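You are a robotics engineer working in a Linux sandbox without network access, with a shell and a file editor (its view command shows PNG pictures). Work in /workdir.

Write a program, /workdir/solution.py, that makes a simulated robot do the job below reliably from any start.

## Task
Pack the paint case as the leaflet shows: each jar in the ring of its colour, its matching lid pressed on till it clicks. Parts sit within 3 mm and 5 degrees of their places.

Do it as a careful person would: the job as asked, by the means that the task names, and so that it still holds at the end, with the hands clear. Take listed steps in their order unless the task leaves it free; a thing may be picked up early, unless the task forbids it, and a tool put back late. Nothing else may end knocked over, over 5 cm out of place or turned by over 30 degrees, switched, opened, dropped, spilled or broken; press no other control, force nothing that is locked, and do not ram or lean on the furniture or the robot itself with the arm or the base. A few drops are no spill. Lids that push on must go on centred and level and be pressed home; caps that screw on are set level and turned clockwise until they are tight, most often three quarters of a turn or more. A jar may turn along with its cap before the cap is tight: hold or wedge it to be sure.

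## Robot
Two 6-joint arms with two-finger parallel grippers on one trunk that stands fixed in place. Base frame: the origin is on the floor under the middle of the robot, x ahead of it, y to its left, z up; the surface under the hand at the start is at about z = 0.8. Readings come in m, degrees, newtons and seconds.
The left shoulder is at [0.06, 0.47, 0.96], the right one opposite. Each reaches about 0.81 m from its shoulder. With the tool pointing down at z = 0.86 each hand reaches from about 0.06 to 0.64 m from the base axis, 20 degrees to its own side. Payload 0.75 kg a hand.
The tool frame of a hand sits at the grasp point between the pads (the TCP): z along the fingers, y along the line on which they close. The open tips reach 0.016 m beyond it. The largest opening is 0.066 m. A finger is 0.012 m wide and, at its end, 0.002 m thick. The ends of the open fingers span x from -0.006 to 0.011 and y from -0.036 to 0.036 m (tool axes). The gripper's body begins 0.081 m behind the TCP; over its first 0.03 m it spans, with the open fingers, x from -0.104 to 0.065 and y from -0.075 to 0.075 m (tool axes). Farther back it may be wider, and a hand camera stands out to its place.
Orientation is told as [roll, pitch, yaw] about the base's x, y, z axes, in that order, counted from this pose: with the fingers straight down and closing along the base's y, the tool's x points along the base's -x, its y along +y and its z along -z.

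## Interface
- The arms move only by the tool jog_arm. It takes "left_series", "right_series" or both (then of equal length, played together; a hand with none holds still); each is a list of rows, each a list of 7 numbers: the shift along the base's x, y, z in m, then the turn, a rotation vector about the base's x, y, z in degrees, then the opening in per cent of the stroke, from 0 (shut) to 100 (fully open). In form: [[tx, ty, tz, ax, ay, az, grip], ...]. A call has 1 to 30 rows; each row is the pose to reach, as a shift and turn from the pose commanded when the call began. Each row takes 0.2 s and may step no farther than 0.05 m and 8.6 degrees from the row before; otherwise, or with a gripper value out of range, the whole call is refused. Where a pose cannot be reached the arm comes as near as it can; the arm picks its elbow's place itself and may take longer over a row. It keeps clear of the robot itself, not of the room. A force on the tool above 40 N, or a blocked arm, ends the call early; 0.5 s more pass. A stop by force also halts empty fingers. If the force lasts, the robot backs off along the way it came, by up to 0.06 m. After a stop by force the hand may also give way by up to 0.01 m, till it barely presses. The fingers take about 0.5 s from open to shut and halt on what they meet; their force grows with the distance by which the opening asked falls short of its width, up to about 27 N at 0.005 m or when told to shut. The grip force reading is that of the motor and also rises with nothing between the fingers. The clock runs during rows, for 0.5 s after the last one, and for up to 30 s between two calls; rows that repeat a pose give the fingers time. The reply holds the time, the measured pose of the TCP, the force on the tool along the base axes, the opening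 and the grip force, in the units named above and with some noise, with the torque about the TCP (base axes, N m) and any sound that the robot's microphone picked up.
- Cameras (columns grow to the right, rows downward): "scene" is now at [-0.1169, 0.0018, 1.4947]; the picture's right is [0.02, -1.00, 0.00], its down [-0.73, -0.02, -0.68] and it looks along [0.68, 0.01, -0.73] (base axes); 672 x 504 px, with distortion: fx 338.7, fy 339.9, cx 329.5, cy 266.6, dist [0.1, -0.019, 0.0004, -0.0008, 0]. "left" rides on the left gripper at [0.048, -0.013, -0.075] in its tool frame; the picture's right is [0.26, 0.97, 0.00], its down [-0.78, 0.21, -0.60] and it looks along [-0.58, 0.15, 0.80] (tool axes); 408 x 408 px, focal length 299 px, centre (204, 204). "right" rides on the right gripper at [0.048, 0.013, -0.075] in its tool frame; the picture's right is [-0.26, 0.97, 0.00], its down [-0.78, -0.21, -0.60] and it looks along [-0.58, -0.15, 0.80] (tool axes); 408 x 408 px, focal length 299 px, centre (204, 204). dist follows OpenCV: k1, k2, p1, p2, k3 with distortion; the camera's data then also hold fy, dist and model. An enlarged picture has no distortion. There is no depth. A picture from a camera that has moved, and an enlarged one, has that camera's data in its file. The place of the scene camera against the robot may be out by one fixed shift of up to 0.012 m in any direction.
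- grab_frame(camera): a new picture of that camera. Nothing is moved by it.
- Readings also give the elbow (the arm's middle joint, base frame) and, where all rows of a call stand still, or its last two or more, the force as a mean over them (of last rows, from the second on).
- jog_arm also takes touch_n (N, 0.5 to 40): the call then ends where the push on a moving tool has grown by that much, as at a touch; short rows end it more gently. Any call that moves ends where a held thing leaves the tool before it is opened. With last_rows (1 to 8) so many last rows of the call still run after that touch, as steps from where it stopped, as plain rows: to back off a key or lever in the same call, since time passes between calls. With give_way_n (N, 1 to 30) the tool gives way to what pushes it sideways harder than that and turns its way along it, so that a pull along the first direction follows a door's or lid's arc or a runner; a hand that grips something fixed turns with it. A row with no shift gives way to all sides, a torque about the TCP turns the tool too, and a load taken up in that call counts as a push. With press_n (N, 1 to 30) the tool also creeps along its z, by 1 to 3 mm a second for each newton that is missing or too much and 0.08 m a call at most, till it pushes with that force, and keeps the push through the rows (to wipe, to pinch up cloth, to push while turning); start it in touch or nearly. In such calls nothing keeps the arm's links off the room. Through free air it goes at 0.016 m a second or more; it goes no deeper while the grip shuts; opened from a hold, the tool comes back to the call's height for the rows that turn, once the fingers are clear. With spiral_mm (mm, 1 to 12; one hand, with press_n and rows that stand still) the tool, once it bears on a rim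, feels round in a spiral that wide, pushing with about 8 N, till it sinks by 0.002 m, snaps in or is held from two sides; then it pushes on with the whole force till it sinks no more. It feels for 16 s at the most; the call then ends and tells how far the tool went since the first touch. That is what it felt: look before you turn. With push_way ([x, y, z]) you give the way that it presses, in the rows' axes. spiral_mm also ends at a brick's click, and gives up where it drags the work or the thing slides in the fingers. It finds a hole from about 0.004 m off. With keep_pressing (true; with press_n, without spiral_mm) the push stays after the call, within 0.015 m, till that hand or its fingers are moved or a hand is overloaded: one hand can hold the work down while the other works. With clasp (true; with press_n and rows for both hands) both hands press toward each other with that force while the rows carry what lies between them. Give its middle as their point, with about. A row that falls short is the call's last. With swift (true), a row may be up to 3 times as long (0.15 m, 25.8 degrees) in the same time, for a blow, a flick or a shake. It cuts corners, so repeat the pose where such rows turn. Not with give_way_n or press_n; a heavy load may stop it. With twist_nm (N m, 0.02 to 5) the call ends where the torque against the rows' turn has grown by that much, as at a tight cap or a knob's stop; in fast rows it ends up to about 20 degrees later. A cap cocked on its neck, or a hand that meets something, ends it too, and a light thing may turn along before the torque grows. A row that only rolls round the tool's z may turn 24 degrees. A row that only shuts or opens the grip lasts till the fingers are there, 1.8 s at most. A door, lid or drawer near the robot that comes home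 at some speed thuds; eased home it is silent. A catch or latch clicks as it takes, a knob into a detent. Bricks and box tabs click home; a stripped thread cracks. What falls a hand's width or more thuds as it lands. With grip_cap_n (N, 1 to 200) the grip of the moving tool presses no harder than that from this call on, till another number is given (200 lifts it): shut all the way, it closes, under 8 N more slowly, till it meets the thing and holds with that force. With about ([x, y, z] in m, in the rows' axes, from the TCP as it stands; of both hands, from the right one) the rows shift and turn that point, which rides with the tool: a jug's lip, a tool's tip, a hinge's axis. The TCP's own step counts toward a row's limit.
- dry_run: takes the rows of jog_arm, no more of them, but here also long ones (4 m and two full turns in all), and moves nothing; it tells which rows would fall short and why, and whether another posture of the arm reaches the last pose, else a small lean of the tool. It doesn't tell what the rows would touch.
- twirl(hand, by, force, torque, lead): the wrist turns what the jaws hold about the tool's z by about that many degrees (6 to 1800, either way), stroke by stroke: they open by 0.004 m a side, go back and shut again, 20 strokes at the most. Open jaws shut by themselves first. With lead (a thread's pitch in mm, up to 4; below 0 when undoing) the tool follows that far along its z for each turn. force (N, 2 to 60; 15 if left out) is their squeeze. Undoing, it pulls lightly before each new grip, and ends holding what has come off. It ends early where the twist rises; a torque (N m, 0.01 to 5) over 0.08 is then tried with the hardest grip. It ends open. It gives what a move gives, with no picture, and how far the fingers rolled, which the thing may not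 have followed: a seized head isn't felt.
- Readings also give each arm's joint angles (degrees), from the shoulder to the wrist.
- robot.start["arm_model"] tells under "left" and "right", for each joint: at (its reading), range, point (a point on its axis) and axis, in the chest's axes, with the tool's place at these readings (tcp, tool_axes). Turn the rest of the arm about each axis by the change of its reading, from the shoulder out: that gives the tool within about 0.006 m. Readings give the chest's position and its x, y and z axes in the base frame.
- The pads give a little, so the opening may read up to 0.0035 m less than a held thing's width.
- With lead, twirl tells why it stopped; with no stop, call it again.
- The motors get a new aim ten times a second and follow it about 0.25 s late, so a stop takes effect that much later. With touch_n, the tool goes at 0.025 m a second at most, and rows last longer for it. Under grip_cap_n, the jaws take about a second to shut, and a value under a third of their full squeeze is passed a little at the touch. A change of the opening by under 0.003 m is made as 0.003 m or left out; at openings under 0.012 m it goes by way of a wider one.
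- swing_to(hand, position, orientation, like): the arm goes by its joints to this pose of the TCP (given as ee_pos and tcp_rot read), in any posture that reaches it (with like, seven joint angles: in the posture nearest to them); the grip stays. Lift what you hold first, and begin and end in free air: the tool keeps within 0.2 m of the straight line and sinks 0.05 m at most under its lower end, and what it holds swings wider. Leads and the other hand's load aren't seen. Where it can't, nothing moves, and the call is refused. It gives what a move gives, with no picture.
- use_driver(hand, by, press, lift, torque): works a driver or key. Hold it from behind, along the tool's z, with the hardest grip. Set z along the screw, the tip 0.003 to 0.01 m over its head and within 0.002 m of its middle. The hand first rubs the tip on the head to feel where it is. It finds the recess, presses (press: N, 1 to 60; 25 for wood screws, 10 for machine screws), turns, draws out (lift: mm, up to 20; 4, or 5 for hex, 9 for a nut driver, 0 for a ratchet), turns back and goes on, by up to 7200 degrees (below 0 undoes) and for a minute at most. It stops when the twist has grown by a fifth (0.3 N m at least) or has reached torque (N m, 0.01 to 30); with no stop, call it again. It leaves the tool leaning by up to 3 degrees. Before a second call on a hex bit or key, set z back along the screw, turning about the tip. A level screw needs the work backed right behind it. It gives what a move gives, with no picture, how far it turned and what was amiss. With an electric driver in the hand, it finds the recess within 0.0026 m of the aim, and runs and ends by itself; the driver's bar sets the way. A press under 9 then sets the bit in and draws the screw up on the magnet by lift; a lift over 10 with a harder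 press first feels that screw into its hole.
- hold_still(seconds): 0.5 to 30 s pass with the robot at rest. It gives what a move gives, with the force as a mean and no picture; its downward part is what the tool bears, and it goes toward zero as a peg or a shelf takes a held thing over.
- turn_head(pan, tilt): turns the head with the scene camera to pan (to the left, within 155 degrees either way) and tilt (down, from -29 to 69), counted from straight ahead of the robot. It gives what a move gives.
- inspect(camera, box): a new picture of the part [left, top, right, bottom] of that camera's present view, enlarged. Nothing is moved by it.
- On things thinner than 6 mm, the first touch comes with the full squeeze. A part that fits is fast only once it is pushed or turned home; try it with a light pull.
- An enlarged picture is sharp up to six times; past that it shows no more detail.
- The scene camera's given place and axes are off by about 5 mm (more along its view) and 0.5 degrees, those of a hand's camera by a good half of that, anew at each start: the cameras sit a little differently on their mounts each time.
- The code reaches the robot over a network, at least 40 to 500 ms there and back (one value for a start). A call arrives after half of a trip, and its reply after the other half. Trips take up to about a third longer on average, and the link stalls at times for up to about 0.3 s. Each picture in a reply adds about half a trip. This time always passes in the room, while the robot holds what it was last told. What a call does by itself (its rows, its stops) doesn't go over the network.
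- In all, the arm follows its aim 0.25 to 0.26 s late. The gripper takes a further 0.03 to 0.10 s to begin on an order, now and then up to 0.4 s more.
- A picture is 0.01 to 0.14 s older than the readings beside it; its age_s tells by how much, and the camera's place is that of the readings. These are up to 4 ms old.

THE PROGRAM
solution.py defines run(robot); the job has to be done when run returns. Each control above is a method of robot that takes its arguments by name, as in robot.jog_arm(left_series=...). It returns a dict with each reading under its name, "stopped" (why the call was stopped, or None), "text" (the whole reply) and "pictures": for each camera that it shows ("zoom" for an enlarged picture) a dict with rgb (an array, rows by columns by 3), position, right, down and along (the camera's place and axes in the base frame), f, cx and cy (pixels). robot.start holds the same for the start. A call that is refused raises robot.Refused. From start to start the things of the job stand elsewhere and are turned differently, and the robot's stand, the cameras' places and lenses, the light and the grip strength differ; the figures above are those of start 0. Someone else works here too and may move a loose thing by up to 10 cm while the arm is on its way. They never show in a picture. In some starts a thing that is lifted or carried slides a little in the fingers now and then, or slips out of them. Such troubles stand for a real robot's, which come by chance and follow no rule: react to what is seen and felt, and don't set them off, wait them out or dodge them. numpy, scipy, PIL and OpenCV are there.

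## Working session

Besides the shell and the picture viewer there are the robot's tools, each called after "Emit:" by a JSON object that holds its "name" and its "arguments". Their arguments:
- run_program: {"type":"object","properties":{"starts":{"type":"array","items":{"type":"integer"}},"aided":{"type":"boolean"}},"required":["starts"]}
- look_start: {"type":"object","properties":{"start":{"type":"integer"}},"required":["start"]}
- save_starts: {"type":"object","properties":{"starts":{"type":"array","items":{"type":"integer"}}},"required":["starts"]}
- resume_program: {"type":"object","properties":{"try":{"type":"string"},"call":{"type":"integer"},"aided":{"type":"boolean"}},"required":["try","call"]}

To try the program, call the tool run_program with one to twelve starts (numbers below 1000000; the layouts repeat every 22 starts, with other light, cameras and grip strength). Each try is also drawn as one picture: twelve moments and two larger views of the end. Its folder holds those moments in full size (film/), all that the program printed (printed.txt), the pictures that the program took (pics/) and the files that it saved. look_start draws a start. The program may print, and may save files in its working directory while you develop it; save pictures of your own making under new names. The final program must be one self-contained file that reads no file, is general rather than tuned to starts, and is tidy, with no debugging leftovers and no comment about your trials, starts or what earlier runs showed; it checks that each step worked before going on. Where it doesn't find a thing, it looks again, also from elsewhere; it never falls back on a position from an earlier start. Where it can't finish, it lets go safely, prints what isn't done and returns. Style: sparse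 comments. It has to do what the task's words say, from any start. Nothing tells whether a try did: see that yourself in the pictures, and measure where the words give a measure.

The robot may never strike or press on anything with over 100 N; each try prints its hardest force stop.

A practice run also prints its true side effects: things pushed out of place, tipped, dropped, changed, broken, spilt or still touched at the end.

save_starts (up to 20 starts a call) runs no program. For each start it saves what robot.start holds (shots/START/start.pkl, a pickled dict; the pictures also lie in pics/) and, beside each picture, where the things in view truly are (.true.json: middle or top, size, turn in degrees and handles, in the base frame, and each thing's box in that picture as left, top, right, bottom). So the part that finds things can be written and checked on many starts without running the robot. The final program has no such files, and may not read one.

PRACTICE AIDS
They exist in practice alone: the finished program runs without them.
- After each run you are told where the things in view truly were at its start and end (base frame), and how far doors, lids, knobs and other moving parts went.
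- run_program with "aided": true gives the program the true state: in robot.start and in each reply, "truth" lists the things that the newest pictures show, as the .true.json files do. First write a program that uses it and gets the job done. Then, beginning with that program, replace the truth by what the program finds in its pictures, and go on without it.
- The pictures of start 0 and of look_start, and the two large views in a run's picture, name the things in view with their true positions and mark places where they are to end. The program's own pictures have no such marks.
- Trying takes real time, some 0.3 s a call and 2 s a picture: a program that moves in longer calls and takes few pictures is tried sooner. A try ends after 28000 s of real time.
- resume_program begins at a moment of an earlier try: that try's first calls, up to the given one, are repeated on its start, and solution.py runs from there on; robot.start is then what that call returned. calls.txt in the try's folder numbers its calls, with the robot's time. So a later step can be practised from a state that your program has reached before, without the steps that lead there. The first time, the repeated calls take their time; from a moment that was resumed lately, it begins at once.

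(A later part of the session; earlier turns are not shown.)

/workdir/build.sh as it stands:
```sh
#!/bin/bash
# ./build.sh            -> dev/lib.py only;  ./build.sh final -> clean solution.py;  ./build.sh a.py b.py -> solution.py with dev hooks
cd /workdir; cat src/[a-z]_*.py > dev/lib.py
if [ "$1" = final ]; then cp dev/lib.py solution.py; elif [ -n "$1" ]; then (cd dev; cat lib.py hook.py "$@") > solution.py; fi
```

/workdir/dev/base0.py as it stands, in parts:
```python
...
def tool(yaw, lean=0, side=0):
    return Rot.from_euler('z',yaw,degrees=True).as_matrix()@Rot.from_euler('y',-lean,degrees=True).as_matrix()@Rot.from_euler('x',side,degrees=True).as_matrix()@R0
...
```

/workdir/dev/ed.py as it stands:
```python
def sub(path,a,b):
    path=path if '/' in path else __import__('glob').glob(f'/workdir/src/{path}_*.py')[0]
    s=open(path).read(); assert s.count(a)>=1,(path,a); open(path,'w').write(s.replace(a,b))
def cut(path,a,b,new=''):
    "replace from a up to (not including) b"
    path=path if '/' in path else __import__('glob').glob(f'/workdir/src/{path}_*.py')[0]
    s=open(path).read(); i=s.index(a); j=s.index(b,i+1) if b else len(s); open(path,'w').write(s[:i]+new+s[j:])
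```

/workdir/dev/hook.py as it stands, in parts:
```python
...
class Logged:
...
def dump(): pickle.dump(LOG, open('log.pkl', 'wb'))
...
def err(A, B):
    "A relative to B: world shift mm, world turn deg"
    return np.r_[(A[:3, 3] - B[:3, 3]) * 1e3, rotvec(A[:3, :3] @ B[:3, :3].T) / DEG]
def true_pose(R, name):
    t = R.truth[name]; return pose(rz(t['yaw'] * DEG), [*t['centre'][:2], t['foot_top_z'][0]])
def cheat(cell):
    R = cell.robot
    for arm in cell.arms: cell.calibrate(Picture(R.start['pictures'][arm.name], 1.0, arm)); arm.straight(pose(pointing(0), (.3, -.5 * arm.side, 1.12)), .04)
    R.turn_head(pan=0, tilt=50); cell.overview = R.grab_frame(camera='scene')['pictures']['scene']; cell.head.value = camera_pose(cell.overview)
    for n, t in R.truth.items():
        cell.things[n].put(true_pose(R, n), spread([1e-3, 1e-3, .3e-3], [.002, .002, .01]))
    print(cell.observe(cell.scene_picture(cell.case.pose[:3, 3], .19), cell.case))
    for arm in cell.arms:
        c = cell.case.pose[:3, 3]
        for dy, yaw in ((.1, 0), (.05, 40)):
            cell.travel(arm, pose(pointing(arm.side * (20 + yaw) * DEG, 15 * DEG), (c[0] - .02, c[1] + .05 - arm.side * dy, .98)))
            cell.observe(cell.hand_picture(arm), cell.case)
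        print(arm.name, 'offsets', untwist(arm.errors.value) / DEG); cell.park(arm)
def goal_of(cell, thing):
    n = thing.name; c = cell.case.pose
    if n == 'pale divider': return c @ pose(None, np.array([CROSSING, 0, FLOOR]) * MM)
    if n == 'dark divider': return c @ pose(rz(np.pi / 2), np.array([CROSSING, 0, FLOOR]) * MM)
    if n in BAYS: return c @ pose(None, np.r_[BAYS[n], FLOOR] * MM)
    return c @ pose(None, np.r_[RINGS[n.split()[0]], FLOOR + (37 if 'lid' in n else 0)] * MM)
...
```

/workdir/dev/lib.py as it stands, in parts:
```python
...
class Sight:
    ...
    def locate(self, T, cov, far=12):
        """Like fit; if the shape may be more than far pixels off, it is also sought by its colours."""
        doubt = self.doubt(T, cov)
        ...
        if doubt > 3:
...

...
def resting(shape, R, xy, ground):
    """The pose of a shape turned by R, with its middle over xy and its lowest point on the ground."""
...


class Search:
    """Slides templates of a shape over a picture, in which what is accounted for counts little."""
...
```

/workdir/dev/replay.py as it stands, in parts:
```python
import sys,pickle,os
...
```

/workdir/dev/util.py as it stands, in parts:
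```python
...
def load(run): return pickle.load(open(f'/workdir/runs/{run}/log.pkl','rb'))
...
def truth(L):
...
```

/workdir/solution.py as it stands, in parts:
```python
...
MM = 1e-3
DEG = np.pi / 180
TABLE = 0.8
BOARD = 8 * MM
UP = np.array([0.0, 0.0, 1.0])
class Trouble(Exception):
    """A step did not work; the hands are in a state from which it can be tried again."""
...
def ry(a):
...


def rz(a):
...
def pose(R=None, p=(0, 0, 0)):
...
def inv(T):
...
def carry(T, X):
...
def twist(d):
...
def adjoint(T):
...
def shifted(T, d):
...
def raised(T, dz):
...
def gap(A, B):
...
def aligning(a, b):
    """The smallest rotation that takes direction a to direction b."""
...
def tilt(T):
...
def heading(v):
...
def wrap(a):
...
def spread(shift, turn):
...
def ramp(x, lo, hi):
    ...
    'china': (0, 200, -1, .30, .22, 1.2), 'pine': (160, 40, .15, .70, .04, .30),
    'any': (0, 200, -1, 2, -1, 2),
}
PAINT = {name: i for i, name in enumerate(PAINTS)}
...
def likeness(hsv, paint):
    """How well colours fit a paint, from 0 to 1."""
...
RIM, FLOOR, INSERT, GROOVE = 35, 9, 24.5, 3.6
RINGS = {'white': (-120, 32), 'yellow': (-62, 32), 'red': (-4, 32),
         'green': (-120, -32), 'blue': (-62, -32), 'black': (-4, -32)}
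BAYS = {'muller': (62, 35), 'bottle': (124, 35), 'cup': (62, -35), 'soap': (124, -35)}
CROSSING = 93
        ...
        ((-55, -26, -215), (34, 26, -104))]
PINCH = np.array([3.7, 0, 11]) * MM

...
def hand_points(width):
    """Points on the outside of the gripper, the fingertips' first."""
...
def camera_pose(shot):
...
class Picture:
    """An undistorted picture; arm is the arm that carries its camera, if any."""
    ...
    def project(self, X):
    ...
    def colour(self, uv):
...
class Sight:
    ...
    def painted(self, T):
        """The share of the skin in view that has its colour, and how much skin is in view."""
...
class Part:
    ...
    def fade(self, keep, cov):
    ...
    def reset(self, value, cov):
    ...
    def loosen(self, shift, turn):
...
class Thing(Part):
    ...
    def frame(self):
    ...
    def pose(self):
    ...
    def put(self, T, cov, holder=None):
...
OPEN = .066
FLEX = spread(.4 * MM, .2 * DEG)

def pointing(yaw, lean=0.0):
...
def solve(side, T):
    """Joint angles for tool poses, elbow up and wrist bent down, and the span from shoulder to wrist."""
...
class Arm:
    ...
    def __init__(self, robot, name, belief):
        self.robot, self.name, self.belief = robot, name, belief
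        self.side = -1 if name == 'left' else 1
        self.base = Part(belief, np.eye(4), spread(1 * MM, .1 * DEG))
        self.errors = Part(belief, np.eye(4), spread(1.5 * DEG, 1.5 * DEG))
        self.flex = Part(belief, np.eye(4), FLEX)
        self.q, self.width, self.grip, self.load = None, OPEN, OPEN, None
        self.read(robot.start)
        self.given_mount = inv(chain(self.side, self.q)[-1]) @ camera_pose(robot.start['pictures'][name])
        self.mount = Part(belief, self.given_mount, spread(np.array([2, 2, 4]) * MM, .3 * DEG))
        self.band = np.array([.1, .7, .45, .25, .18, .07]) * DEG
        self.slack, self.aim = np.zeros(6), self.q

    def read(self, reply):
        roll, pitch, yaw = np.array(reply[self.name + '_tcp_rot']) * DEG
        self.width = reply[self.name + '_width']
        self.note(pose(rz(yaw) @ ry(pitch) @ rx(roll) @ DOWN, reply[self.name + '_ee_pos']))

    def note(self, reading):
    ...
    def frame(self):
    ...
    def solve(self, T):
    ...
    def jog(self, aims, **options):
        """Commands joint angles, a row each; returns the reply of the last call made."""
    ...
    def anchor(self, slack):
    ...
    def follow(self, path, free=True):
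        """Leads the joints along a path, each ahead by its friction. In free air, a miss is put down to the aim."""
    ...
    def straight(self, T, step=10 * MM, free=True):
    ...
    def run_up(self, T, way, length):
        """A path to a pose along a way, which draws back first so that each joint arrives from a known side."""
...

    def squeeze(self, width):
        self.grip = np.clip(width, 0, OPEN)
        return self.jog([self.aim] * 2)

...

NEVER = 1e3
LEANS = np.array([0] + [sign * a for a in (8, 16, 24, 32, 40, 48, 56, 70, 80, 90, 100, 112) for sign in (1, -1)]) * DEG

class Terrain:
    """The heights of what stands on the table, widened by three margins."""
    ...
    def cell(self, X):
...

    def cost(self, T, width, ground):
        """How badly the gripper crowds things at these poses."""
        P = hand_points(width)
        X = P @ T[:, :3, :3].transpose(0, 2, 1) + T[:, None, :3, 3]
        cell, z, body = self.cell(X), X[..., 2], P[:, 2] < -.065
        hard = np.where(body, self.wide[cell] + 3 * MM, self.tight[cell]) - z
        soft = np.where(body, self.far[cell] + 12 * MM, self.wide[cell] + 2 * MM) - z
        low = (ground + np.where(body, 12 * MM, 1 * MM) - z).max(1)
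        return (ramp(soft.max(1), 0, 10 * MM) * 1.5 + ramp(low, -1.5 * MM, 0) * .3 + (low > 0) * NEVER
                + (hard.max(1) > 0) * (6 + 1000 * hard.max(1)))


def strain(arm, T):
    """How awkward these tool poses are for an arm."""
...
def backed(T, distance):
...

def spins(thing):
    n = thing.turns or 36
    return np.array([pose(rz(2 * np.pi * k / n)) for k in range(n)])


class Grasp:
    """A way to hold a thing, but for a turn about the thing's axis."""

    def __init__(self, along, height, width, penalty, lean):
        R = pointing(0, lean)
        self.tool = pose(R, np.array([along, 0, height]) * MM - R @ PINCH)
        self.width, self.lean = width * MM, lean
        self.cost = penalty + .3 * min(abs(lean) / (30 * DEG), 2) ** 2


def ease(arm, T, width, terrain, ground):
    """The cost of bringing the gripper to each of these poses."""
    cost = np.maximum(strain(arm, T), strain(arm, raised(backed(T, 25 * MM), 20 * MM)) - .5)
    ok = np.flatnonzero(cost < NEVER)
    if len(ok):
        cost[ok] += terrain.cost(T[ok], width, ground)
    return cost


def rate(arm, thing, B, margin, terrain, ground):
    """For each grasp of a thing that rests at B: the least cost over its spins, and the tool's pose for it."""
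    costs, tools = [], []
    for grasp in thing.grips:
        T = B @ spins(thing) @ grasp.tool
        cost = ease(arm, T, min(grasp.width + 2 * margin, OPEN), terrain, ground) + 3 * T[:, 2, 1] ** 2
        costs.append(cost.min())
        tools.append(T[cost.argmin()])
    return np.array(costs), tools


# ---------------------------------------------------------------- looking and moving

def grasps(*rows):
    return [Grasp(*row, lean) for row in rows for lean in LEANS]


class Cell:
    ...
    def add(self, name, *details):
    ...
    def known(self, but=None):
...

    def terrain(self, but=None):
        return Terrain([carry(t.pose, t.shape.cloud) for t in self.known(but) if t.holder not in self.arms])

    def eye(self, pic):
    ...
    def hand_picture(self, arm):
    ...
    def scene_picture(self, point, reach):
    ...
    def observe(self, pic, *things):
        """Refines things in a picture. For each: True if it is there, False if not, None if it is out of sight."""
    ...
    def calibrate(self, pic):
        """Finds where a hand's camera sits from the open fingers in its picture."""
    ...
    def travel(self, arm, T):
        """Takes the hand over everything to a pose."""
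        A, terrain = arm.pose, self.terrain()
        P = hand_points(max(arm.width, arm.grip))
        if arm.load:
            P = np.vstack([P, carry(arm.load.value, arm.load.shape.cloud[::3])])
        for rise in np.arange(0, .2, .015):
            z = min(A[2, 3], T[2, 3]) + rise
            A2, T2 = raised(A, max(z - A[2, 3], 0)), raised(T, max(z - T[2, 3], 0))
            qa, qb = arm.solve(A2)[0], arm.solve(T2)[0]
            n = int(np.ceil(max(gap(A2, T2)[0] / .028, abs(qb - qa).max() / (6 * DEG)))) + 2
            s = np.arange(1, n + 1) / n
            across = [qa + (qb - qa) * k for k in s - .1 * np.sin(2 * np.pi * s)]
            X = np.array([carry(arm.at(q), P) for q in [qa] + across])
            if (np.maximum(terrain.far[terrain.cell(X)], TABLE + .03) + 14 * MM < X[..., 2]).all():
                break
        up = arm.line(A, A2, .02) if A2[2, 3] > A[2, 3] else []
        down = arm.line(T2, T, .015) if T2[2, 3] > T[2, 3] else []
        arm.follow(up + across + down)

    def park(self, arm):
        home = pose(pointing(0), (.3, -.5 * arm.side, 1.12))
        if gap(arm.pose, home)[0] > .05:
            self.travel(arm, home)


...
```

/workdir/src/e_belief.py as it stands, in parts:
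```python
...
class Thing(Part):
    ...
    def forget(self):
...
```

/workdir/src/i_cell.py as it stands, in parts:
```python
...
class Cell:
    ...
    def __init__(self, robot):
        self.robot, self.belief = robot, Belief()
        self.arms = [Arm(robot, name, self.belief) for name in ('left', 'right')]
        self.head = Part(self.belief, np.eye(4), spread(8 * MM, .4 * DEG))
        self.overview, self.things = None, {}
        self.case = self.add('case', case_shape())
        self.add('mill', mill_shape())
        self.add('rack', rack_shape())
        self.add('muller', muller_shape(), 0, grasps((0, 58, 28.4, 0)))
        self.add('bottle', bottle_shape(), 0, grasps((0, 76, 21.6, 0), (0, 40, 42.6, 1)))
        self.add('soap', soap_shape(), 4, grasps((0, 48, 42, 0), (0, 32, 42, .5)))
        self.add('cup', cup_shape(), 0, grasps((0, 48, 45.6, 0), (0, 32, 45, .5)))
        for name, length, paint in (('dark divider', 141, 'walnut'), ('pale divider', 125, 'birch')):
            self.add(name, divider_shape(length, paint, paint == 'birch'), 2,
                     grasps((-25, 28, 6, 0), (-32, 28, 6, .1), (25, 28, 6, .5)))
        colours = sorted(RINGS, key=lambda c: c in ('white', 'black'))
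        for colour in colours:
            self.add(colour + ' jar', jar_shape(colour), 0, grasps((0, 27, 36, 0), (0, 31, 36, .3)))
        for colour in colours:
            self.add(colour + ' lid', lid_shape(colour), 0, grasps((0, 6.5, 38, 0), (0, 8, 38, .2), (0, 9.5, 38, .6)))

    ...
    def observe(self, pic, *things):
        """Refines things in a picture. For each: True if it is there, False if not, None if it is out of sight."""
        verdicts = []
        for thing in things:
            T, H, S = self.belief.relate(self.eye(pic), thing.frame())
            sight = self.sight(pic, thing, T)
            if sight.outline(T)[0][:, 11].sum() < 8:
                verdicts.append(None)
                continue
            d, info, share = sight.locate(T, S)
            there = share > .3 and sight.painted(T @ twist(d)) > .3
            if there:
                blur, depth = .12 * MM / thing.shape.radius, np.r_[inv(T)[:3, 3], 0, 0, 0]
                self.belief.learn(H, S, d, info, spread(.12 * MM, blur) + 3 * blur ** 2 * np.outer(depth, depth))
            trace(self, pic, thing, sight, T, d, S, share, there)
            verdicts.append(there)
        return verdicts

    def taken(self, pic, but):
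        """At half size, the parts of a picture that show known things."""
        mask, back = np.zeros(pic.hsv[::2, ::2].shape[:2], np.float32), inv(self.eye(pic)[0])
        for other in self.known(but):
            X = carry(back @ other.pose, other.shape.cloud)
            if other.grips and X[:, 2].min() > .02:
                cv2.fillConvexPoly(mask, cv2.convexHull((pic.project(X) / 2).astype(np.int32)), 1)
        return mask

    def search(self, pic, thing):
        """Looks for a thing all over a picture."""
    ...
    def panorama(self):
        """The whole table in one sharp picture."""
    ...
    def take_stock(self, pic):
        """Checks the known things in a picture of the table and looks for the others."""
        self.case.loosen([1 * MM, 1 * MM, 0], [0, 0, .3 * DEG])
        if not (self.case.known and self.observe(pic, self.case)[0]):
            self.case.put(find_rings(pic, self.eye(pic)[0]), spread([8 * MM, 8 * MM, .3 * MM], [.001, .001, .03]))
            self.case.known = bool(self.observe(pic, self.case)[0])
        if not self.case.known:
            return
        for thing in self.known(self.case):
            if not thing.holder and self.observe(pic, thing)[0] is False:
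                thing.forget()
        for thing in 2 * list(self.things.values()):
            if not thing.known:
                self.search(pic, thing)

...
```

```bash
cd /workdir/dev; python3 - <<'E'
from ed import *
# planner
cut('h','def spins(thing)',None,'''def spins(thing):
    n = thing.turns or 36
    return np.array([pose(rz(2 * np.pi * k / n)) for k in range(n)])


def levelled(thing, B):
    """A round thing's pose, turned about its axis so that its y lies level."""
    return B if thing.turns or tilt(B) < DEG else B @ pose(rz(heading(B[2])))


def ground_under(thing, B):
    """How high the wood beside a resting thing may be: one that leans does so on a board's edge."""
    return carry(B, thing.shape.cloud)[:, 2].min() + (BOARD - MM if tilt(B) > 7 * DEG else 0)


class Grasp:
    """A way to hold a thing, but for a turn about the thing's axis."""

    def __init__(self, along, height, width, penalty, lean):
        R = pointing(0, lean)
        self.tool = pose(R, np.array([along, 0, height]) * MM - R @ PINCH)
        self.width = width * MM
        self.cost = penalty + .3 * min(abs(lean) / (30 * DEG), 2) ** 2


def ease(arm, T, opening, terrain, ground):
    """The cost of bringing the gripper to each of these poses."""
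    cost = np.maximum(strain(arm, T), strain(arm, raised(backed(T, 25 * MM), 20 * MM)) - .5) + 3 * T[..., 2, 1] ** 2
    ok = cost < NEVER
    if ok.any():
        cost[ok] += terrain.cost(T[ok], min(opening, OPEN), ground)
    return cost


def rate(arm, thing, B, margin, terrain):
    """The cost of each grasp, in each of its spins, of a thing that rests at B; and the tool's poses."""
    tools = levelled(thing, B) @ spins(thing) @ np.array([g.tool for g in thing.grips])[:, None]
    widths, costs = np.array([g.width for g in thing.grips]), np.zeros(tools.shape[:2])
    for width in set(widths):
        costs[widths == width] = ease(arm, tools[widths == width], width + 2 * margin, terrain, ground_under(thing, B))
    return costs, tools


class Route:
    """The cheapest way for a thing to the first of some stops; at the others it may be set down and taken anew."""

    def __init__(self, arms, thing, stops, terrain):
        self.arms, self.thing, self.stops, self.terrain = arms, thing, stops, terrain
        self.own = np.array([g.cost for g in thing.grips])
        rates = np.array([[rate(arm, thing, B, LET_GO, terrain)[0].min(1) for arm in arms] for B, _ in stops])
        tolls = np.array([toll for _, toll in stops])
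        self.resting = np.where(np.arange(len(stops)) == 0, 0, np.inf)
        for _ in range(4):
            self.held = (rates + self.resting[:, None, None]).min(0)
            self.resting[1:] = (tolls + (rates + self.own + self.held).min((1, 2)))[1:]

    def start(self):
        """The cost of the whole way from where the thing rests, the arm that takes it and the grasp's number."""
        total = self.own + self.held + [rate(arm, self.thing, self.thing.pose, TAKE, self.terrain)[0].min(1)
                                        for arm in self.arms]
        a, g = np.unravel_index(total.argmin(), total.shape)
        return total.min(), self.arms[a], g

    def next_stop(self, arm):
        """For the thing as it is held: the cost of the rest of the way, the stop's number and the spin."""
        thing = self.thing
        total = np.array([value + ease(arm, B @ spins(thing) @ inv(thing.value), arm.width + 2 * LET_GO,
                                       self.terrain, ground_under(thing, B) - 1.5 * MM)
                          for (B, _), value in zip(self.stops, self.resting)])
        stop, spin = np.unravel_index(total.argmin(), total.shape)
        return total.min(), stop, spins(thing)[spin]
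''')
sub('h',"NEVER = 1e3\n","NEVER, CROWDED, RELAY = 1e3, 6, 3\nTAKE, LET_GO = 6 * MM, 4 * MM\n")
sub('h',"(6 + 1000 * hard.max(1))","(CROWDED + 1000 * hard.max(1))")
sub('h',"""    def cost(self, T, width, ground):""",'''    def shortfall(self, X):
        """How much higher these points would have to be to clear all that stands near them."""
        return (np.maximum(self.far[self.cell(X)], TABLE + .03) - X[..., 2]).max()

    def cost(self, T, width, ground):''')
sub('i',"if (np.maximum(terrain.far[terrain.cell(X)], TABLE + .03) + 14 * MM < X[..., 2]).all():","if terrain.shortfall(X) < -14 * MM:")
sub('i',"grasps((-25, 28, 6, 0), (-32, 28, 6, .1), (25, 28, 6, .5)))","grasps((37.5 - length / 2, 28, 6, 0), (-18, 28, 6, .4), (25, 28, 6, .8)))")
sub('i','''    def terrain(self, but=None):
        return Terrain([carry(t.pose, t.shape.cloud) for t in self.known(but) if t.holder not in self.arms])
''','''    def terrain(self, *but):
        return Terrain([carry(t.pose, t.shape.cloud) for t in self.known() if t.holder not in self.arms and t not in but])
''')
sub('i',"            d, info, share = sight.locate(T, S)\n","""            d, info, share = sight.locate(T, S)
            odd = d @ np.linalg.solve(S, d) > 20
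            if share < .72 or odd:
                slip = self.slip(thing)
                wide = sight.locate(T, S + slip)
                if wide[2] > share + (-.03 if odd else .12) and sight.painted(T @ twist(wide[0])) > .3:
                    thing.fade(1, slip)
                    S, (d, info, share) = S + slip, wide
""")
sub('i',"    def taken(self, pic, but):",'''    def slip(self, thing):
        """How far a thing may have been shifted unnoticed and still be recognised."""
        if thing.holder in self.arms:
            A = adjoint(inv(thing.value) @ pose(None, PINCH))
            return A @ spread(np.array([3, .5, 4]) * MM, np.array([2, 9, 2]) * DEG) @ A.T
        return spread(4 * MM, 6 * DEG) if thing.grips else spread([5 * MM, 5 * MM, 0], [0, 0, 1.5 * DEG])

    def taken(self, pic, but):''')
sub('i','''    def park(self, arm):''','''    def hover(self, arm, T):
        """Takes the empty hand to a pose, or as far above it as is safe."""
        short = self.terrain().shortfall(carry(T, hand_points(arm.grip)))
        self.travel(arm, raised(T, max(short + 10 * MM, 0)))

    def view(self, arm, point, yaw):
        """A picture of a point by a hand's camera, if possible with the hand turned to yaw."""
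        yaws = np.arange(-180, 180, 15) * DEG
        sight = carry(arm.mount.value, UP * .27)
        T = np.array([pose(R, point - R @ sight) for lean in (0, 12, 24) for R in (pointing(a, lean * DEG) for a in yaws)])
        self.hover(arm, T[np.argmin(strain(arm, T) + np.tile(wrap(yaws - yaw) ** 2, 3))])
        return self.hand_picture(arm)

    def roughness(self, xy, radius):
        """How little a spot looked like bare, level wood in the last picture of the table, from 0 to 1."""
        offsets = np.mgrid[-1:1:21j, -1:1:21j].reshape(2, -1).T
        P = xy + offsets[np.hypot(*offsets.T) <= 1] * radius
        uv = self.map.project(carry(inv(self.head.value), np.c_[P, np.full(len(P), Search.GROUND)]))
        hsv = self.map.colour(uv)
        dark, bright = np.percentile(hsv[:, 2], [3, 97])
        return max(ramp(dark / (bright + 1e-6), .82, .62), ramp(likeness(hsv, PAINT['wood']).mean(), .9, .7))

    def park(self, arm):''')
sub('b',"    'any': (0, 200, -1, 2, -1, 2),","    'wood': (34, 13, .22, .70, .30, 1.2), 'any': (0, 200, -1, 2, -1, 2),")
sub('i',"self.overview, self.things = None, {}","self.overview, self.map, self.things = None, None, {}")
sub('i','''        self.case.loosen([1 * MM, 1 * MM, 0], [0, 0, .3 * DEG])
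''','''        self.map = pic
        self.case.loosen([1 * MM, 1 * MM, 0], [0, 0, .3 * DEG])
''')
# arm
sub('f',"FLEX = spread","STIFFNESS = np.array([43, 265, 227, 22, 37, 10])\nFLEX = spread")
sub('f',"self.q, self.width, self.grip, self.load = None, OPEN, OPEN, None","self.q, self.width, self.grip, self.load, self.clicked = None, OPEN, OPEN, None, False")
sub('f',"        self.width = reply[self.name + '_width']\n","        self.width = reply[self.name + '_width']\n        self.clicked |= any(sound in reply.get('text', '') for sound in ('snap', 'click'))\n")
sub('f',"    def squeeze(self, width):",'''    def give(self, force):
        """How far the joints' aims must lead for the tool to press straight down with this force."""
        J = self.frame()[1][:, self.errors.span]
        torque = -force * (J[:3] + np.cross(J[3:].T, carry(self.pose, PINCH)).T)[2]
        return torque / STIFFNESS + np.clip(4 * torque / STIFFNESS, -self.band, self.band)

    def squeeze(self, width):''')
E
cat > ../src/j_job.py <<'E'


# ---------------------------------------------------------------- the job

STEPS = [['pale divider'], ['dark divider'], ['muller'], ['bottle'], ['cup'], ['soap'],
         [c + ' jar' for c in RINGS], [c + ' lid' for c in RINGS]]
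LID_SEAT = 37
# Heights above its place at which a part can catch on the way down, in mm.
CATCHES = {'pale divider': [RIM - FLOOR], 'dark divider': [40, RIM - FLOOR, 20], 'tool': [40],
           'jar': [INSERT - FLOOR], 'lid': [46 - LID_SEAT]}


class Lost(Trouble):
    """A thing is not where it was believed to be."""


class Packer(Cell):
    def __init__(self, robot):
        super().__init__(robot)
        self.route, self.closed, self.rng = None, set(), np.random.default_rng(1)

    def jar_of(self, thing):
        return [self.things[thing.name.replace('lid', 'jar')]] if thing.kind == 'lid' else []

    def goal(self, thing):
        """Where a thing belongs. A lid goes by its jar, once that stands in the case."""
        case, word = self.case.pose, thing.name.split()[0]
        if thing.kind == 'divider':
            return case @ pose(rz(np.pi / 2 * (word == 'dark')), np.array([CROSSING, 0, FLOOR]) * MM)
        place = np.r_[BAYS.get(word) or RINGS[word], FLOOR + LID_SEAT * (thing.kind == 'lid')] * MM
        for jar in self.jar_of(thing):
            if jar.holder is self.case:
                place[:2] = carry(jar.value, UP * 42 * MM)[:2]
        return case @ pose(None, place)

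    def misfit(self, thing):
        """How far a thing is from its place: sideways, upward and in angle."""
        E = inv(self.goal(thing)) @ thing.pose
        shift = carry(E, thing.shape.middle) - thing.shape.middle
        yaw = wrap(heading(E[:, 0]) * thing.turns) / max(thing.turns, 1)
        return np.hypot(*shift[:2]), shift[2], np.hypot(tilt(E), yaw)

    def placed(self, thing):
        if thing in self.closed:
            return True
        if not thing.known or thing.holder in self.arms:
            return False
        aside, above, askew = self.misfit(thing)
        if thing.kind == 'lid':
            return aside < 3 * MM and above < 6 * MM and askew < 9 * DEG
        return aside < 2.3 * MM and abs(above) < 2.3 * MM and askew < 3.6 * DEG

    def done(self, thing):
        return thing in self.closed if thing.kind == 'lid' else self.placed(thing)

    # ------------------------------------------------------------ looking

    def begin(self):
        for arm in self.arms:
            self.calibrate(Picture(self.robot.start['pictures'][arm.name], arm))
            self.park(arm)
        for tilt_down in (50, 56, 44):
            self.aim_head(0, tilt_down)
            self.take_stock(self.panorama())
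            if self.case.known:
                break
        else:
            raise Trouble('the case was not found')
        for arm in self.arms:
            self.get_bearings(arm)

    def aim_head(self, pan, tilt_down):
        self.robot.turn_head(pan=pan, tilt=tilt_down)
        self.overview = self.robot.grab_frame(camera='scene')['pictures']['scene']
        self.head.reset(camera_pose(self.overview), spread(8 * MM, .4 * DEG))

    def get_bearings(self, arm):
        """Learns the errors of an arm from views of the case."""
        sightings = 0
        for yaw in (15, 65, 40, -10, 90):
            pic = self.view(arm, carry(self.case.pose, np.array([-40 + 20 * arm.side, 0, INSERT]) * MM), arm.side * yaw * DEG)
            sightings += bool(self.observe(pic, self.case)[0])
            if sightings == 2:
                return self.park(arm)
        raise Trouble(f'the {arm.name} camera does not show the case')

    def seek(self, thing):
        """Looks for a thing from above, then with the hands' cameras along the table."""
        self.take_stock(self.panorama())
        spots = [] if thing.last is None else [np.r_[thing.last, TABLE]]
        spots += [carry(self.case.pose, np.array([u, v, 0])) for u in (-.27, .25, -.42, .38, 0) for v in (-.06, .07)]
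        for spot in spots:
            arm = self.arms[int(spot[1] < 0)]
            if thing.known or arm.load:
                break
            self.park(self.arms[int(spot[1] >= 0)])
            self.search(self.view(arm, spot, arm.side * 20 * DEG), thing)

    def look(self, arm, thing, scene=True):
        """Checks the case and a thing in or over it, with the hand's camera and from above."""
        things = [self.case] + [jar for jar in self.jar_of(thing) if thing.holder is arm] + [thing]
        self.case.loosen([.2 * MM, .2 * MM, 0], [0, 0, .05 * DEG])
        if thing.holder is arm:
            thing.fade(1, self.slip(thing) * .1 ** 2)
        verdicts = [self.observe(self.hand_picture(arm), *things)]
        if scene or not all(verdicts[0]):
            verdicts.append(self.observe(self.scene_picture(thing.pose[:3, 3], .11), *things))
        for k in (0, -1):
            if not any(v[k] for v in verdicts):
                raise Lost(f'the {things[k].name} is not where it was')

    # ------------------------------------------------------------ taking

    def plan(self, thing, fresh=True):
        terrain = self.terrain(thing, *[jar for jar in self.jar_of(thing)])
        stops = [(self.goal(thing), 0)]
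        route = Route(self.arms, thing, stops, terrain)
        cost = route.next_stop(thing.holder)[0] if thing.holder in self.arms else route.start()[0]
        if cost > RELAY + 1:
            fallen = thing.holder not in self.arms and tilt(thing.pose) > 40 * DEG
            if fallen and fresh:
                self.take_stock(self.panorama())
            route = Route(self.arms, thing, stops + self.spare_spots(thing, terrain, fallen), terrain)
        return route

    def spare_spots(self, thing, terrain, lying):
        """Poses on free wood in which a thing can be set down for a while, each with its cost."""
        if thing.kind == 'divider':
            return []
        reach = thing.shape.hi[0] + (12 if lying else 8) * MM
        u, v = np.mgrid[-.5:.51:.02, -.135:.1:.015].reshape(2, -1)
        outside = (abs(u) > .17 + reach) | (abs(v) > .085 + reach)
        rim = reach * np.array([rz(a)[0] for a in np.arange(12) * np.pi / 6])
        free = [(self.roughness(X[:2], reach + 6 * MM) + 2 * (terrain.far[terrain.cell(X + rim)] > 0).mean(), X[:2])
                for X in carry(self.case.pose, np.c_[u, v, 0 * u][outside]) if not terrain.wide[terrain.cell(X + rim)].any()]
        spots = []
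        for rough, xy in sorted(free, key=lambda f: f[0]):
            if rough < 1 and all(np.linalg.norm(xy - other) > 45 * MM for _, other in spots):
                spots.append((rough, xy))
        turns = [rz(heading(self.case.pose[:, 0]) + k * np.pi / 6) for k in range(3 if thing.turns else 1)]
        turns += [rz(k * np.pi / 4) @ ry(np.pi / 2) for k in range(8 * lying)]
        return [(resting(thing.shape, R, xy, TABLE), RELAY + rough) for rough, xy in spots[:30] for R in turns]

    def sight_for_grasp(self, arm, thing, number):
        """Sees a thing with the hand's camera and gives the tool's pose for a grasp of it."""
        pic = self.hand_picture(arm)
        near = [t for t in self.known(thing) if t.grips and not t.holder and gap(t.pose, thing.pose)[0] < .075]
        thing.loosen(1 * MM, 1 * DEG)
        if not self.observe(pic, thing, *near)[0]:
            thing.forget()
            raise Lost(f'the {thing.name} is not where it was')
        B = thing.pose
        if tilt(B) < 6 * DEG:
            middle = pose(None, thing.shape.middle)
            thing.value = thing.value @ middle @ pose(aligning(UP, B[2, :3])) @ inv(middle)
        costs, tools = rate(arm, thing, thing.pose, TAKE, self.terrain(thing, *self.jar_of(thing)))
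        turns = np.array([gap(T, arm.pose)[1] for T in tools[number]])
        spin = np.argmin(costs[number] + 3 * turns)
        if costs[number, spin] > NEVER or turns[spin] > 45 * DEG:
            raise Trouble(f'the {thing.name} has to be taken in another way')
        return tools[number, spin]

    def fetch(self, thing):
        self.route = self.plan(thing)
        if not thing.known:
            return
        cost, arm, number = self.route.start()
        grasp = thing.grips[number]
        note(self, 'fetch', thing, arm, cost, grasp)
        if cost > NEVER:
            raise Lost(f'the {thing.name} is out of reach')
        self.park(self.arms[arm is self.arms[0]])
        costs, tools = rate(arm, thing, thing.pose, TAKE, self.route.terrain)
        arm.grip = min(grasp.width + 2 * TAKE, OPEN)
        self.hover(arm, backed(tools[number, costs[number].argmin()], 60 * MM))
        arm.straight(backed(self.sight_for_grasp(arm, thing, number), 28 * MM))
        T = self.sight_for_grasp(arm, thing, number)
        for short in (18, 6):
            arm.straight(backed(T, short * MM), 5 * MM)
        arm.straight(T, 2 * MM, free=False)
        note(self, 'grasp', thing, arm, T)
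        arm.squeeze(grasp.width - 10 * MM)
        if abs(arm.width + 1.2 * MM - grasp.width) > 3 * MM:
            arm.squeeze(grasp.width + 2 * TAKE)
            thing.loosen(3 * MM, 5 * DEG)
            raise Trouble(f'the fingers did not close well on the {thing.name}')
        thing.put(T @ inv(grasp.tool), spread(1 * MM, 1.2 * DEG), arm)
        arm.load, arm.hold = thing, arm.width
        arm.anchor(arm.slack)
        arm.straight(raised(arm.pose, 45 * MM), 5 * MM)
        self.check_hold(arm)
        thing.fade(1, self.slip(thing) * .3 ** 2)
        self.observe(self.hand_picture(arm), thing)

    def check_hold(self, arm):
        thing = arm.load
        if arm.width < arm.hold - min(6 * MM, arm.hold * .6):
            thing.forget()
            arm.load = None
            raise Lost(f'the {thing.name} has slipped from the fingers')

    # ------------------------------------------------------------ putting

    def deliver(self, arm):
        thing = arm.load
        cost, stop, spin = self.route.next_stop(arm)
        if cost > NEVER or stop == 0 and cost > RELAY + 2:
            self.route = self.plan(thing)
            cost, stop, spin = self.route.next_stop(arm)
        note(self, 'deliver', thing, arm, cost, stop)
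        if cost > NEVER:
            raise Trouble(f'there is no way to put the {thing.name} down')
        if stop == 0:
            self.insert(arm, lambda: self.goal(thing) @ spin)
        else:
            self.set_down(arm, self.route.stops[stop][0] @ spin)

    def carry_to(self, arm, B, step=2.5 * MM, free=False):
        """Moves the held thing straight to a pose; returns how far above that it stays."""
        arm.straight(B @ inv(arm.load.value), step, free)
        self.check_hold(arm)
        return arm.load.pose[2, 3] - B[2, 3]

    def arrive(self, arm, B):
        arm.follow(arm.run_up(B @ inv(arm.load.value), -UP, 8 * MM))
        self.check_hold(arm)

    def set_down(self, arm, B):
        thing = arm.load
        self.travel(arm, raised(B, 30 * MM) @ inv(thing.value))
        self.check_hold(arm)
        self.observe(self.hand_picture(arm), self.case, thing)
        self.observe(self.scene_picture(thing.pose[:3, 3], .11), thing)
        self.arrive(arm, raised(B, 15 * MM))
        for height in (BOARD - 4 * MM, -2.5 * MM, -6 * MM):
            if self.carry_to(arm, raised(B, height)) > 2 * MM:
                break
        self.release(arm, None)
        if not self.observe(self.hand_picture(arm), thing)[0]:
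            thing.forget()

    def insert(self, arm, place):
        thing = arm.load
        catches = np.array(CATCHES.get(thing.name) or CATCHES[thing.kind]) * MM
        self.travel(arm, raised(place(), catches[0] + 14 * MM) @ inv(thing.value))
        self.check_hold(arm)
        self.look(arm, thing)
        arm.clicked = False
        for attempt in range(12):
            self.arrive(arm, raised(place(), catches[0] + 4 * MM))
            if thing.kind == 'divider' or attempt % 2 == 0:
                self.look(arm, thing)
            offset = np.r_[self.rng.normal(0, min(attempt, 4) * .17 * MM, 2), 0]
            if self.enter(arm, lambda height: shifted(raised(place(), height), offset), catches):
                break
            self.carry_to(arm, raised(thing.pose, catches[0] + 6 * MM + place()[2, 3] - thing.pose[2, 3]), 4 * MM)
        else:
            raise Trouble(f'the {thing.name} does not go in')
        if thing.kind == 'lid':
            self.press(arm, lambda: self.misfit(thing)[1])
        else:
            self.sink(arm, place)
        self.release(arm, self.case)
        if thing.kind == 'lid' and arm.clicked:
            self.closed.add(thing)
        self.look(arm, thing, scene=False)
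        note(self, 'placed', thing, arm)

    def enter(self, arm, place, catches):
        """Lowers the held thing gently past each edge on which it can catch; tells if it got by them all."""
        thing = arm.load
        self.arrive(arm, place(catches[0] + 3 * MM))
        note(self, 'ready', thing, arm)
        for catch in catches:
            if thing.pose[2, 3] > place(catch + 7 * MM)[2, 3]:
                self.carry_to(arm, place(catch + 3 * MM), free=True)
            stuck = self.carry_to(arm, place(catch - 3.5 * MM)) > 2 * MM
            note(self, 'peck', thing, arm, catch, stuck)
            if stuck and not arm.clicked:
                return False
            if thing.kind == 'divider' and catch < 30 * MM:
                thing.fade(1, self.slip(thing) * .2 ** 2)
                self.look(arm, thing)
                ends = carry(thing.pose, np.outer([-1, 1], [thing.shape.hi[0], 0, 0]))[:, 2] - place(catch)[2, 3]
                note(self, 'ends', thing, arm, ends)
                if ends.max() > -1 * MM:
                    return False
        return True

    def sink(self, arm, place):
        """Lowers the held thing onto the case's floor."""
        thing = arm.load
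        while (height := thing.pose[2, 3] - place()[2, 3]) > 6 * MM:
            if self.carry_to(arm, raised(place(), max(height - 14 * MM, 3 * MM)), 3 * MM) > 4 * MM:
                raise Trouble(f'the {thing.name} is caught on the way down')
            if thing.kind == 'tool':
                arm.anchor(arm.slack)
        for depth in (2, 4, 6):
            if self.carry_to(arm, raised(place(), -depth * MM)) > 1.2 * MM:
                break
        note(self, 'sunk', thing, arm)

    def press(self, arm, above):
        """Pushes a lid straight down, harder and harder until it clicks, and eases off again."""
        start, lead = arm.pose, arm.aim - arm.slack - arm.q
        lead, relaxed = 0 * lead, arm.give(1)
        for force in range(3, 42, 4):
            if arm.clicked or above() < -3.5 * MM:
                break
            upright = arm.solve(raised(start, arm.pose[2, 3] - start[2, 3]))[0]
            lead += .6 * (upright - arm.q)
            aim = upright + lead + arm.give(force)
            reply = arm.jog([(arm.aim + aim) / 2, aim])
            note(self, 'press', arm.load, arm, force, above(), start, reply)
            if reply['stopped']:
                return
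        aim = arm.q + relaxed
        arm.jog([arm.aim + (aim - arm.aim) * k / 3 for k in (1, 2, 3)])
        arm.slack = relaxed

    def press_home(self, lid):
        """Presses a lid that lies on its jar with the shut fingertips."""
        top = carry(lid.pose, UP * lid.shape.hi[2])
        turns = [pointing(yaw, lean) for yaw in np.arange(24) * np.pi / 12 for lean in np.arange(5) * 11 * DEG]
        tools = np.array([pose(R, top - R @ FINGERTIP) for R in turns])
        terrain = self.terrain(lid, *self.jar_of(lid))
        costs = np.array([ease(arm, tools, 0, terrain, TABLE) for arm in self.arms])
        a, k = np.unravel_index(costs.argmin(), costs.shape)
        arm, R = self.arms[a], turns[k]
        self.park(self.arms[1 - a])
        arm.grip = 0
        self.hover(arm, raised(tools[k], 25 * MM))
        self.look(arm, lid)
        T = pose(R, carry(lid.pose, UP * lid.shape.hi[2]) - R @ FINGERTIP)
        for _ in range(2):
            arm.follow(arm.run_up(raised(T, 5 * MM), -UP, 8 * MM))
        arm.clicked = False
        arm.straight(raised(T, -1 * MM), 2 * MM, free=False)
        self.press(arm, lambda: arm.pose[2, 3] - T[2, 3] + 4 * MM)
        arm.straight(raised(arm.pose, 30 * MM), 6 * MM)
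        self.look(arm, lid)
        note(self, 'pressed', lid, arm)
        if arm.clicked:
            self.closed.add(lid)

    def release(self, arm, holder):
        thing = arm.load
        thing.put(thing.pose, spread(1 * MM, 1.5 * DEG), holder)
        arm.load = None
        arm.squeeze(arm.width + 2 * LET_GO + 1.5 * MM)
        arm.anchor(arm.slack)
        arm.straight(raised(backed(arm.pose, 20 * MM), 30 * MM), 6 * MM)

    # ------------------------------------------------------------ the whole

    def recover(self, trouble):
        """Gets the hands clear after a step that went wrong, and looks at the table again if need be."""
        print(trouble)
        lost = isinstance(trouble, Lost)
        for arm in self.arms:
            try:
                if arm.pose[2, 3] < TABLE + .12:
                    arm.anchor(0 * arm.slack)
                    arm.straight(raised(arm.pose, 50 * MM), 6 * MM)
                if arm.load:
                    self.check_hold(arm)
            except Trouble:
                lost = True
        if lost:
            self.take_stock(self.panorama())

    def pack(self, thing):
        troubles = 0
        for _ in range(16):
            try:
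                if self.done(thing) or troubles > 5:
                    break
                if thing.holder in self.arms:
                    self.deliver(thing.holder)
                elif not thing.known:
                    troubles += 1
                    self.seek(thing)
                elif self.placed(thing):
                    troubles += 1
                    self.press_home(thing)
                else:
                    self.fetch(thing)
            except Trouble as trouble:
                troubles += 1
                self.recover(trouble)

    def easiest(self, things):
        """Of things that may go in any order: one with room around it, far places first."""
        def rank(thing):
            if not thing.known:
                return 2, 0
            cost = Route(self.arms, thing, [(self.goal(thing), 0)], self.terrain(thing, *self.jar_of(thing)))
            picks = min(rate(arm, thing, thing.pose, TAKE, cost.terrain)[0].min() for arm in self.arms)
            return int(picks > CROWDED or tilt(thing.pose) > 40 * DEG), -cost.held.min()
        return min(things, key=rank) if len(things) > 1 else things[0]

    def pack_all(self):
        for step in STEPS:
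            things = [self.things[name] for name in step]
            things = [t for t in things if all(self.done(jar) for jar in self.jar_of(t))]
            while things := [t for t in things if not self.done(t)]:
                thing = self.easiest(things)
                self.pack(thing)
                things.remove(thing)
                if thing.holder in self.arms or thing.kind == 'divider' and not self.done(thing):
                    return

    def undone(self):
        return [name for step in STEPS for name in step if not self.done(self.things[name])]


def run(robot):
    packer = Packer(robot)
    try:
        packer.begin()
        packer.pack_all()
    except Trouble as trouble:
        print(trouble)
    for arm in packer.arms:
        packer.park(arm)
    print('Not done: ' + ', '.join(packer.undone()) if packer.undone() else 'The case is packed.')
E
python3 - <<'E'
from ed import *
sub('c',"PINCH = np.array([3.7, 0, 11]) * MM","PINCH, FINGERTIP = np.array([3.7, 0, 11]) * MM, np.array([3.7, 0, 16]) * MM")
sub('f',"self.q, self.width, self.grip, self.load, self.clicked = None, OPEN, OPEN, None, False","self.q, self.width, self.grip = None, OPEN, OPEN\n        self.load, self.hold, self.clicked = None, None, False")
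cut('/workdir/dev/hook.py',"def cheat(cell):",None,'''def trace_search(cell, thing, found):
    f = sorted([(round(float(m), 2), round(tilt(B) / DEG), tuple((B[:2, 3] * 1e3).round().astype(int).tolist())) for m, B in found], reverse=True)
    if not f or f[0][0] < .5 or cell.robot.n > 30: print('  search', thing.name, f[:3])
def true_off(cell, thing):
    "true middle of the thing in the case frame, from its goal"
    R = cell.robot
    if thing.name not in R.truth or 'case' not in R.truth: return ''
    t = R.truth[thing.name]; C = true_pose(R, 'case'); G = inv(cell.case.pose) @ cell.goal(thing)
    return f"true@{t['call']} {(carry(inv(C), np.array(t['centre'])) - carry(G, thing.shape.middle)) * 1e3} tilt {t['tilt']}"
def note(cell, what, thing, arm, *a):
    n = cell.robot.n
    def off():
        G = cell.goal(thing); E = inv(cell.case.pose[:, :] ) @ thing.pose; G = inv(cell.case.pose) @ G; e = err(E, G)
        e[3:5] = np.cross(UP, E[:3, 2])[:2] / DEG; e[5] = wrap((heading(E[:, 0]) - heading(G[:, 0])) * thing.turns) / max(thing.turns, 1) / DEG
        return e
    lean = np.arccos(-arm.pose[2, 2].clip(-1, 1)) / DEG
    if what == 'fetch': s = f'{arm.name} cost {a[0]:.1f} lean {np.arccos(-a[1].tool[2, 2]) / DEG:.0f} pinch {carry(a[1].tool, PINCH) * 1e3} tilt {tilt(thing.pose) / DEG:.0f} stops {len(cell.route.stops)} t={time.time() - T0:.0f} clock={cell.robot.clock:.0f}'
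    elif what == 'grasp': s = f'{err(arm.pose, a[0])} lean {lean:.0f} z {thing.pose[2, 3]:.4f}'
    elif what == 'deliver': s = f'cost {a[0]:.1f} stop {a[1]} w {arm.width * 1e3:.1f} ' + (str(cell.route.stops[a[1]][0][:3, 2:].T.ravel()) if a[1] else '')
    elif what == 'press': s = f'F {a[0]} above {a[1] * 1e3:.1f} drift {err(arm.pose, a[2])} read {a[3][arm.name + "_wrist_force"]} {arm.clicked} {a[3]["stopped"] or ""}'
    elif what == 'ends': s = f'{a[0] * 1e3} {off()}'
    elif what == 'peck': s = f'{a[0] * 1e3:.0f} {"STUCK" if a[1] else "ok"} {off()}'
    elif what == 'ready': s = f'{off()} lean {lean:.0f}'
    else: s = f'{off()} {true_off(cell, thing)}'
    print(('' if what == 'fetch' else '  ') + f'[{n}] {what} {thing.name if thing else ""} {s}')
T0 = time.time(); _run = run
def run(robot):
    R = Logged(robot)
    try: _run(R)
    finally: dump(); print(f'END calls {R.n} t={time.time() - T0:.0f} clock={R.clock:.0f}')
''')
E
echo "VERB[0]=1; SAVE[0]=0" > opt.py; ../build.sh opt.py; python3 - <<'E'
import pickle,numpy as np
for s in ('left','right'):
    P=np.array([pickle.load(open(f'/workdir/shots/{k}/start.pkl','rb'))[s+'_ee_pos'] for k in range(40)]); print(P.min(0),P.max(0))
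E
python3 -m pyflakes ../solution.py 2>&1 | head
```

```text
[ 0.26   -0.0156  1.0043] [0.3975 0.6004 1.0888]
[ 0.2598 -0.3775  1.0154] [ 0.4381 -0.0593  1.1394]
python3.13: No module named pyflakes
```

Emit:
{"name": "run_program", "arguments": {"starts": [8], "aided": true}}

```text
start 8: the program crashed; ended at 75 s after 24 calls; force stops 0; side effects: none; picture: runs/016_start8/film.png
truly, at the start (base frame, m): beech paint case middle [0.38, 0.01, 0.817], turned -90.0 degrees; white pigment jar middle [0.357, 0.364, 0.831], turned 26.0 degrees; yellow pigment jar middle [0.44, 0.312, 0.831], turned -90.0 degrees; red pigment jar middle [0.427, 0.456, 0.831], turned -89.0 degrees; green pigment jar middle [0.445, 0.206, 0.831], turned -70.0 degrees; blue pigment jar middle [0.37, 0.456, 0.831], turned -90.0 degrees; black pigment jar middle [0.427, 0.399, 0.831], turned -92.0 degrees; pale divider middle [0.388, -0.262, 0.828], turned -86.0 degrees; dark divider middle [0.438, -0.259, 0.828], turned -86.0 degrees; teal stone muller middle [0.458, -0.401, 0.844], turned 155.0 degrees; brown binder bottle middle [0.321, -0.235, 0.851], turned 92.0 degrees; white mixing cup middle [0.276, -0.381, 0.836], turned 82.0 degrees; pink brush soap middle [0.311, -0.303, 0.837], turned -86.0 degrees; white jar lid middle [0.306, 0.482, 0.814], turned -165.0 degrees; yellow jar lid middle [0.3, 0.312, 0.814], turned -90.0 degrees; red jar lid middle [0.376, 0.222, 0.814], turned -167.0 degrees
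truly, at the end (base frame, m): beech paint case middle [0.38, 0.01, 0.817], turned -90.0 degrees; white pigment jar middle [0.357, 0.364, 0.831], turned 26.0 degrees; yellow pigment jar middle [0.44, 0.312, 0.831], turned -90.0 degrees; red pigment jar middle [0.427, 0.456, 0.831], turned -89.0 degrees; green pigment jar middle [0.445, 0.206, 0.831], turned -70.0 degrees; blue pigment jar middle [0.37, 0.456, 0.831], turned -90.0 degrees; black pigment jar middle [0.427, 0.399, 0.831], turned -92.0 degrees; pale divider middle [0.388, -0.262, 0.828], turned -86.0 degrees; dark divider middle [0.438, -0.259, 0.828], turned -86.0 degrees; teal stone muller middle [0.458, -0.401, 0.844], turned 155.0 degrees; brown binder bottle middle [0.321, -0.235, 0.851], turned 92.0 degrees; white mixing cup middle [0.276, -0.381, 0.836], turned 82.0 degrees; pink brush soap middle [0.311, -0.303, 0.837], turned -86.0 degrees; white jar lid middle [0.306, 0.482, 0.814], turned -165.0 degrees; yellow jar lid middle [0.3, 0.312, 0.814], turned -90.0 degrees; red jar lid middle [0.376, 0.222, 0.814], turned -167.0 degrees
[22] fetch pale divider right cost 0.1 lean 0 pinch [-25.   0.  28.] tilt 0 stops 1 t=93 clock=70
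END calls 24 t=97 clock=75
Traceback (most recent call last):
  File "solution.py", line 1870, in run
    try: _run(R)
         ~~~~^^^
  File "solution.py", line 1800, in run
    packer.pack_all()
    ~~~~~~~~~~~~~~~^^
  File "solution.py", line 1787, in pack_all
    self.pack(thing)
    ~~~~~~~~~^^^^^^^
  File "solution.py", line 1766, in pack
    self.fetch(thing)
    ~~~~~~~~~~^^^^^^^
  File "solution.py", line 1555, in fetch
    arm.straight(backed(self.sight_for_grasp(arm, thing, number), 28 * MM))
                        ~~~~~~~~~~~~~~~~~~~~^^^^^^^^^^^^^^^^^^^^
  File "solution.py", line 1528, in sight_for_grasp
    if not self.observe(pic, thing, *near)[0]:
           ~~~~~~~~~~~~^^^^^^^^^^^^^^^^^^^
  File "solution.py", line 1245, in observe
    trace(self, pic, thing, sight, T, d, S, share, there)
    ~~~~~^^^^^^^^^^^^^^^^^^^^^^^^^^^^^^^^^^^^^^^^^^^^^^^^
  File "solution.py", line 1831, in trace
    print(f'   [{R.n}] {pic.arm.name if pic.arm else "scene"} {thing.name} share {share:.2f} paint {sight.painted(T2)[0]:.2f} d', d[:3] * 1e3, d[3:] / DEG, f'mah {np.sqrt(d @ np.linalg.solve(S, d)):.1f}', '' if there else 'LOST')
                                                                                                    ~~~~~~~~~~~~~~~~~^^^
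TypeError: 'float' object is not subscriptable
```

```bash
cd /workdir; sed -i 's/sight.painted(T2)\[0\]/sight.painted(T2)/' dev/hook.py; ./build.sh opt.py; wc -l src/*.py; cd dev; python3 replay.py 016_start8 /workdir/solution.py 2>&1 | tail
```

```text
  123 src/a_geom.py
  162 src/b_shapes.py
  157 src/c_models.py
  232 src/d_vision.py
   82 src/e_belief.py
  163 src/f_arm.py
   92 src/g_find.py
  125 src/h_plan.py
  243 src/i_cell.py
  426 src/j_job.py
 1805 total
[22] fetch pale divider right cost 0.1 lean 0 pinch [-25.   0.  28.] tilt 0 stops 1 t=49 clock=70
   [24] right bottle share 0.37 paint 0.00 d [-0.32  0.74  1.11] [ 0.1  -0.06 -0.07] mah 0.7 LOST
DIVERGED at 25 jog_arm
END calls 24 t=50 clock=75
```

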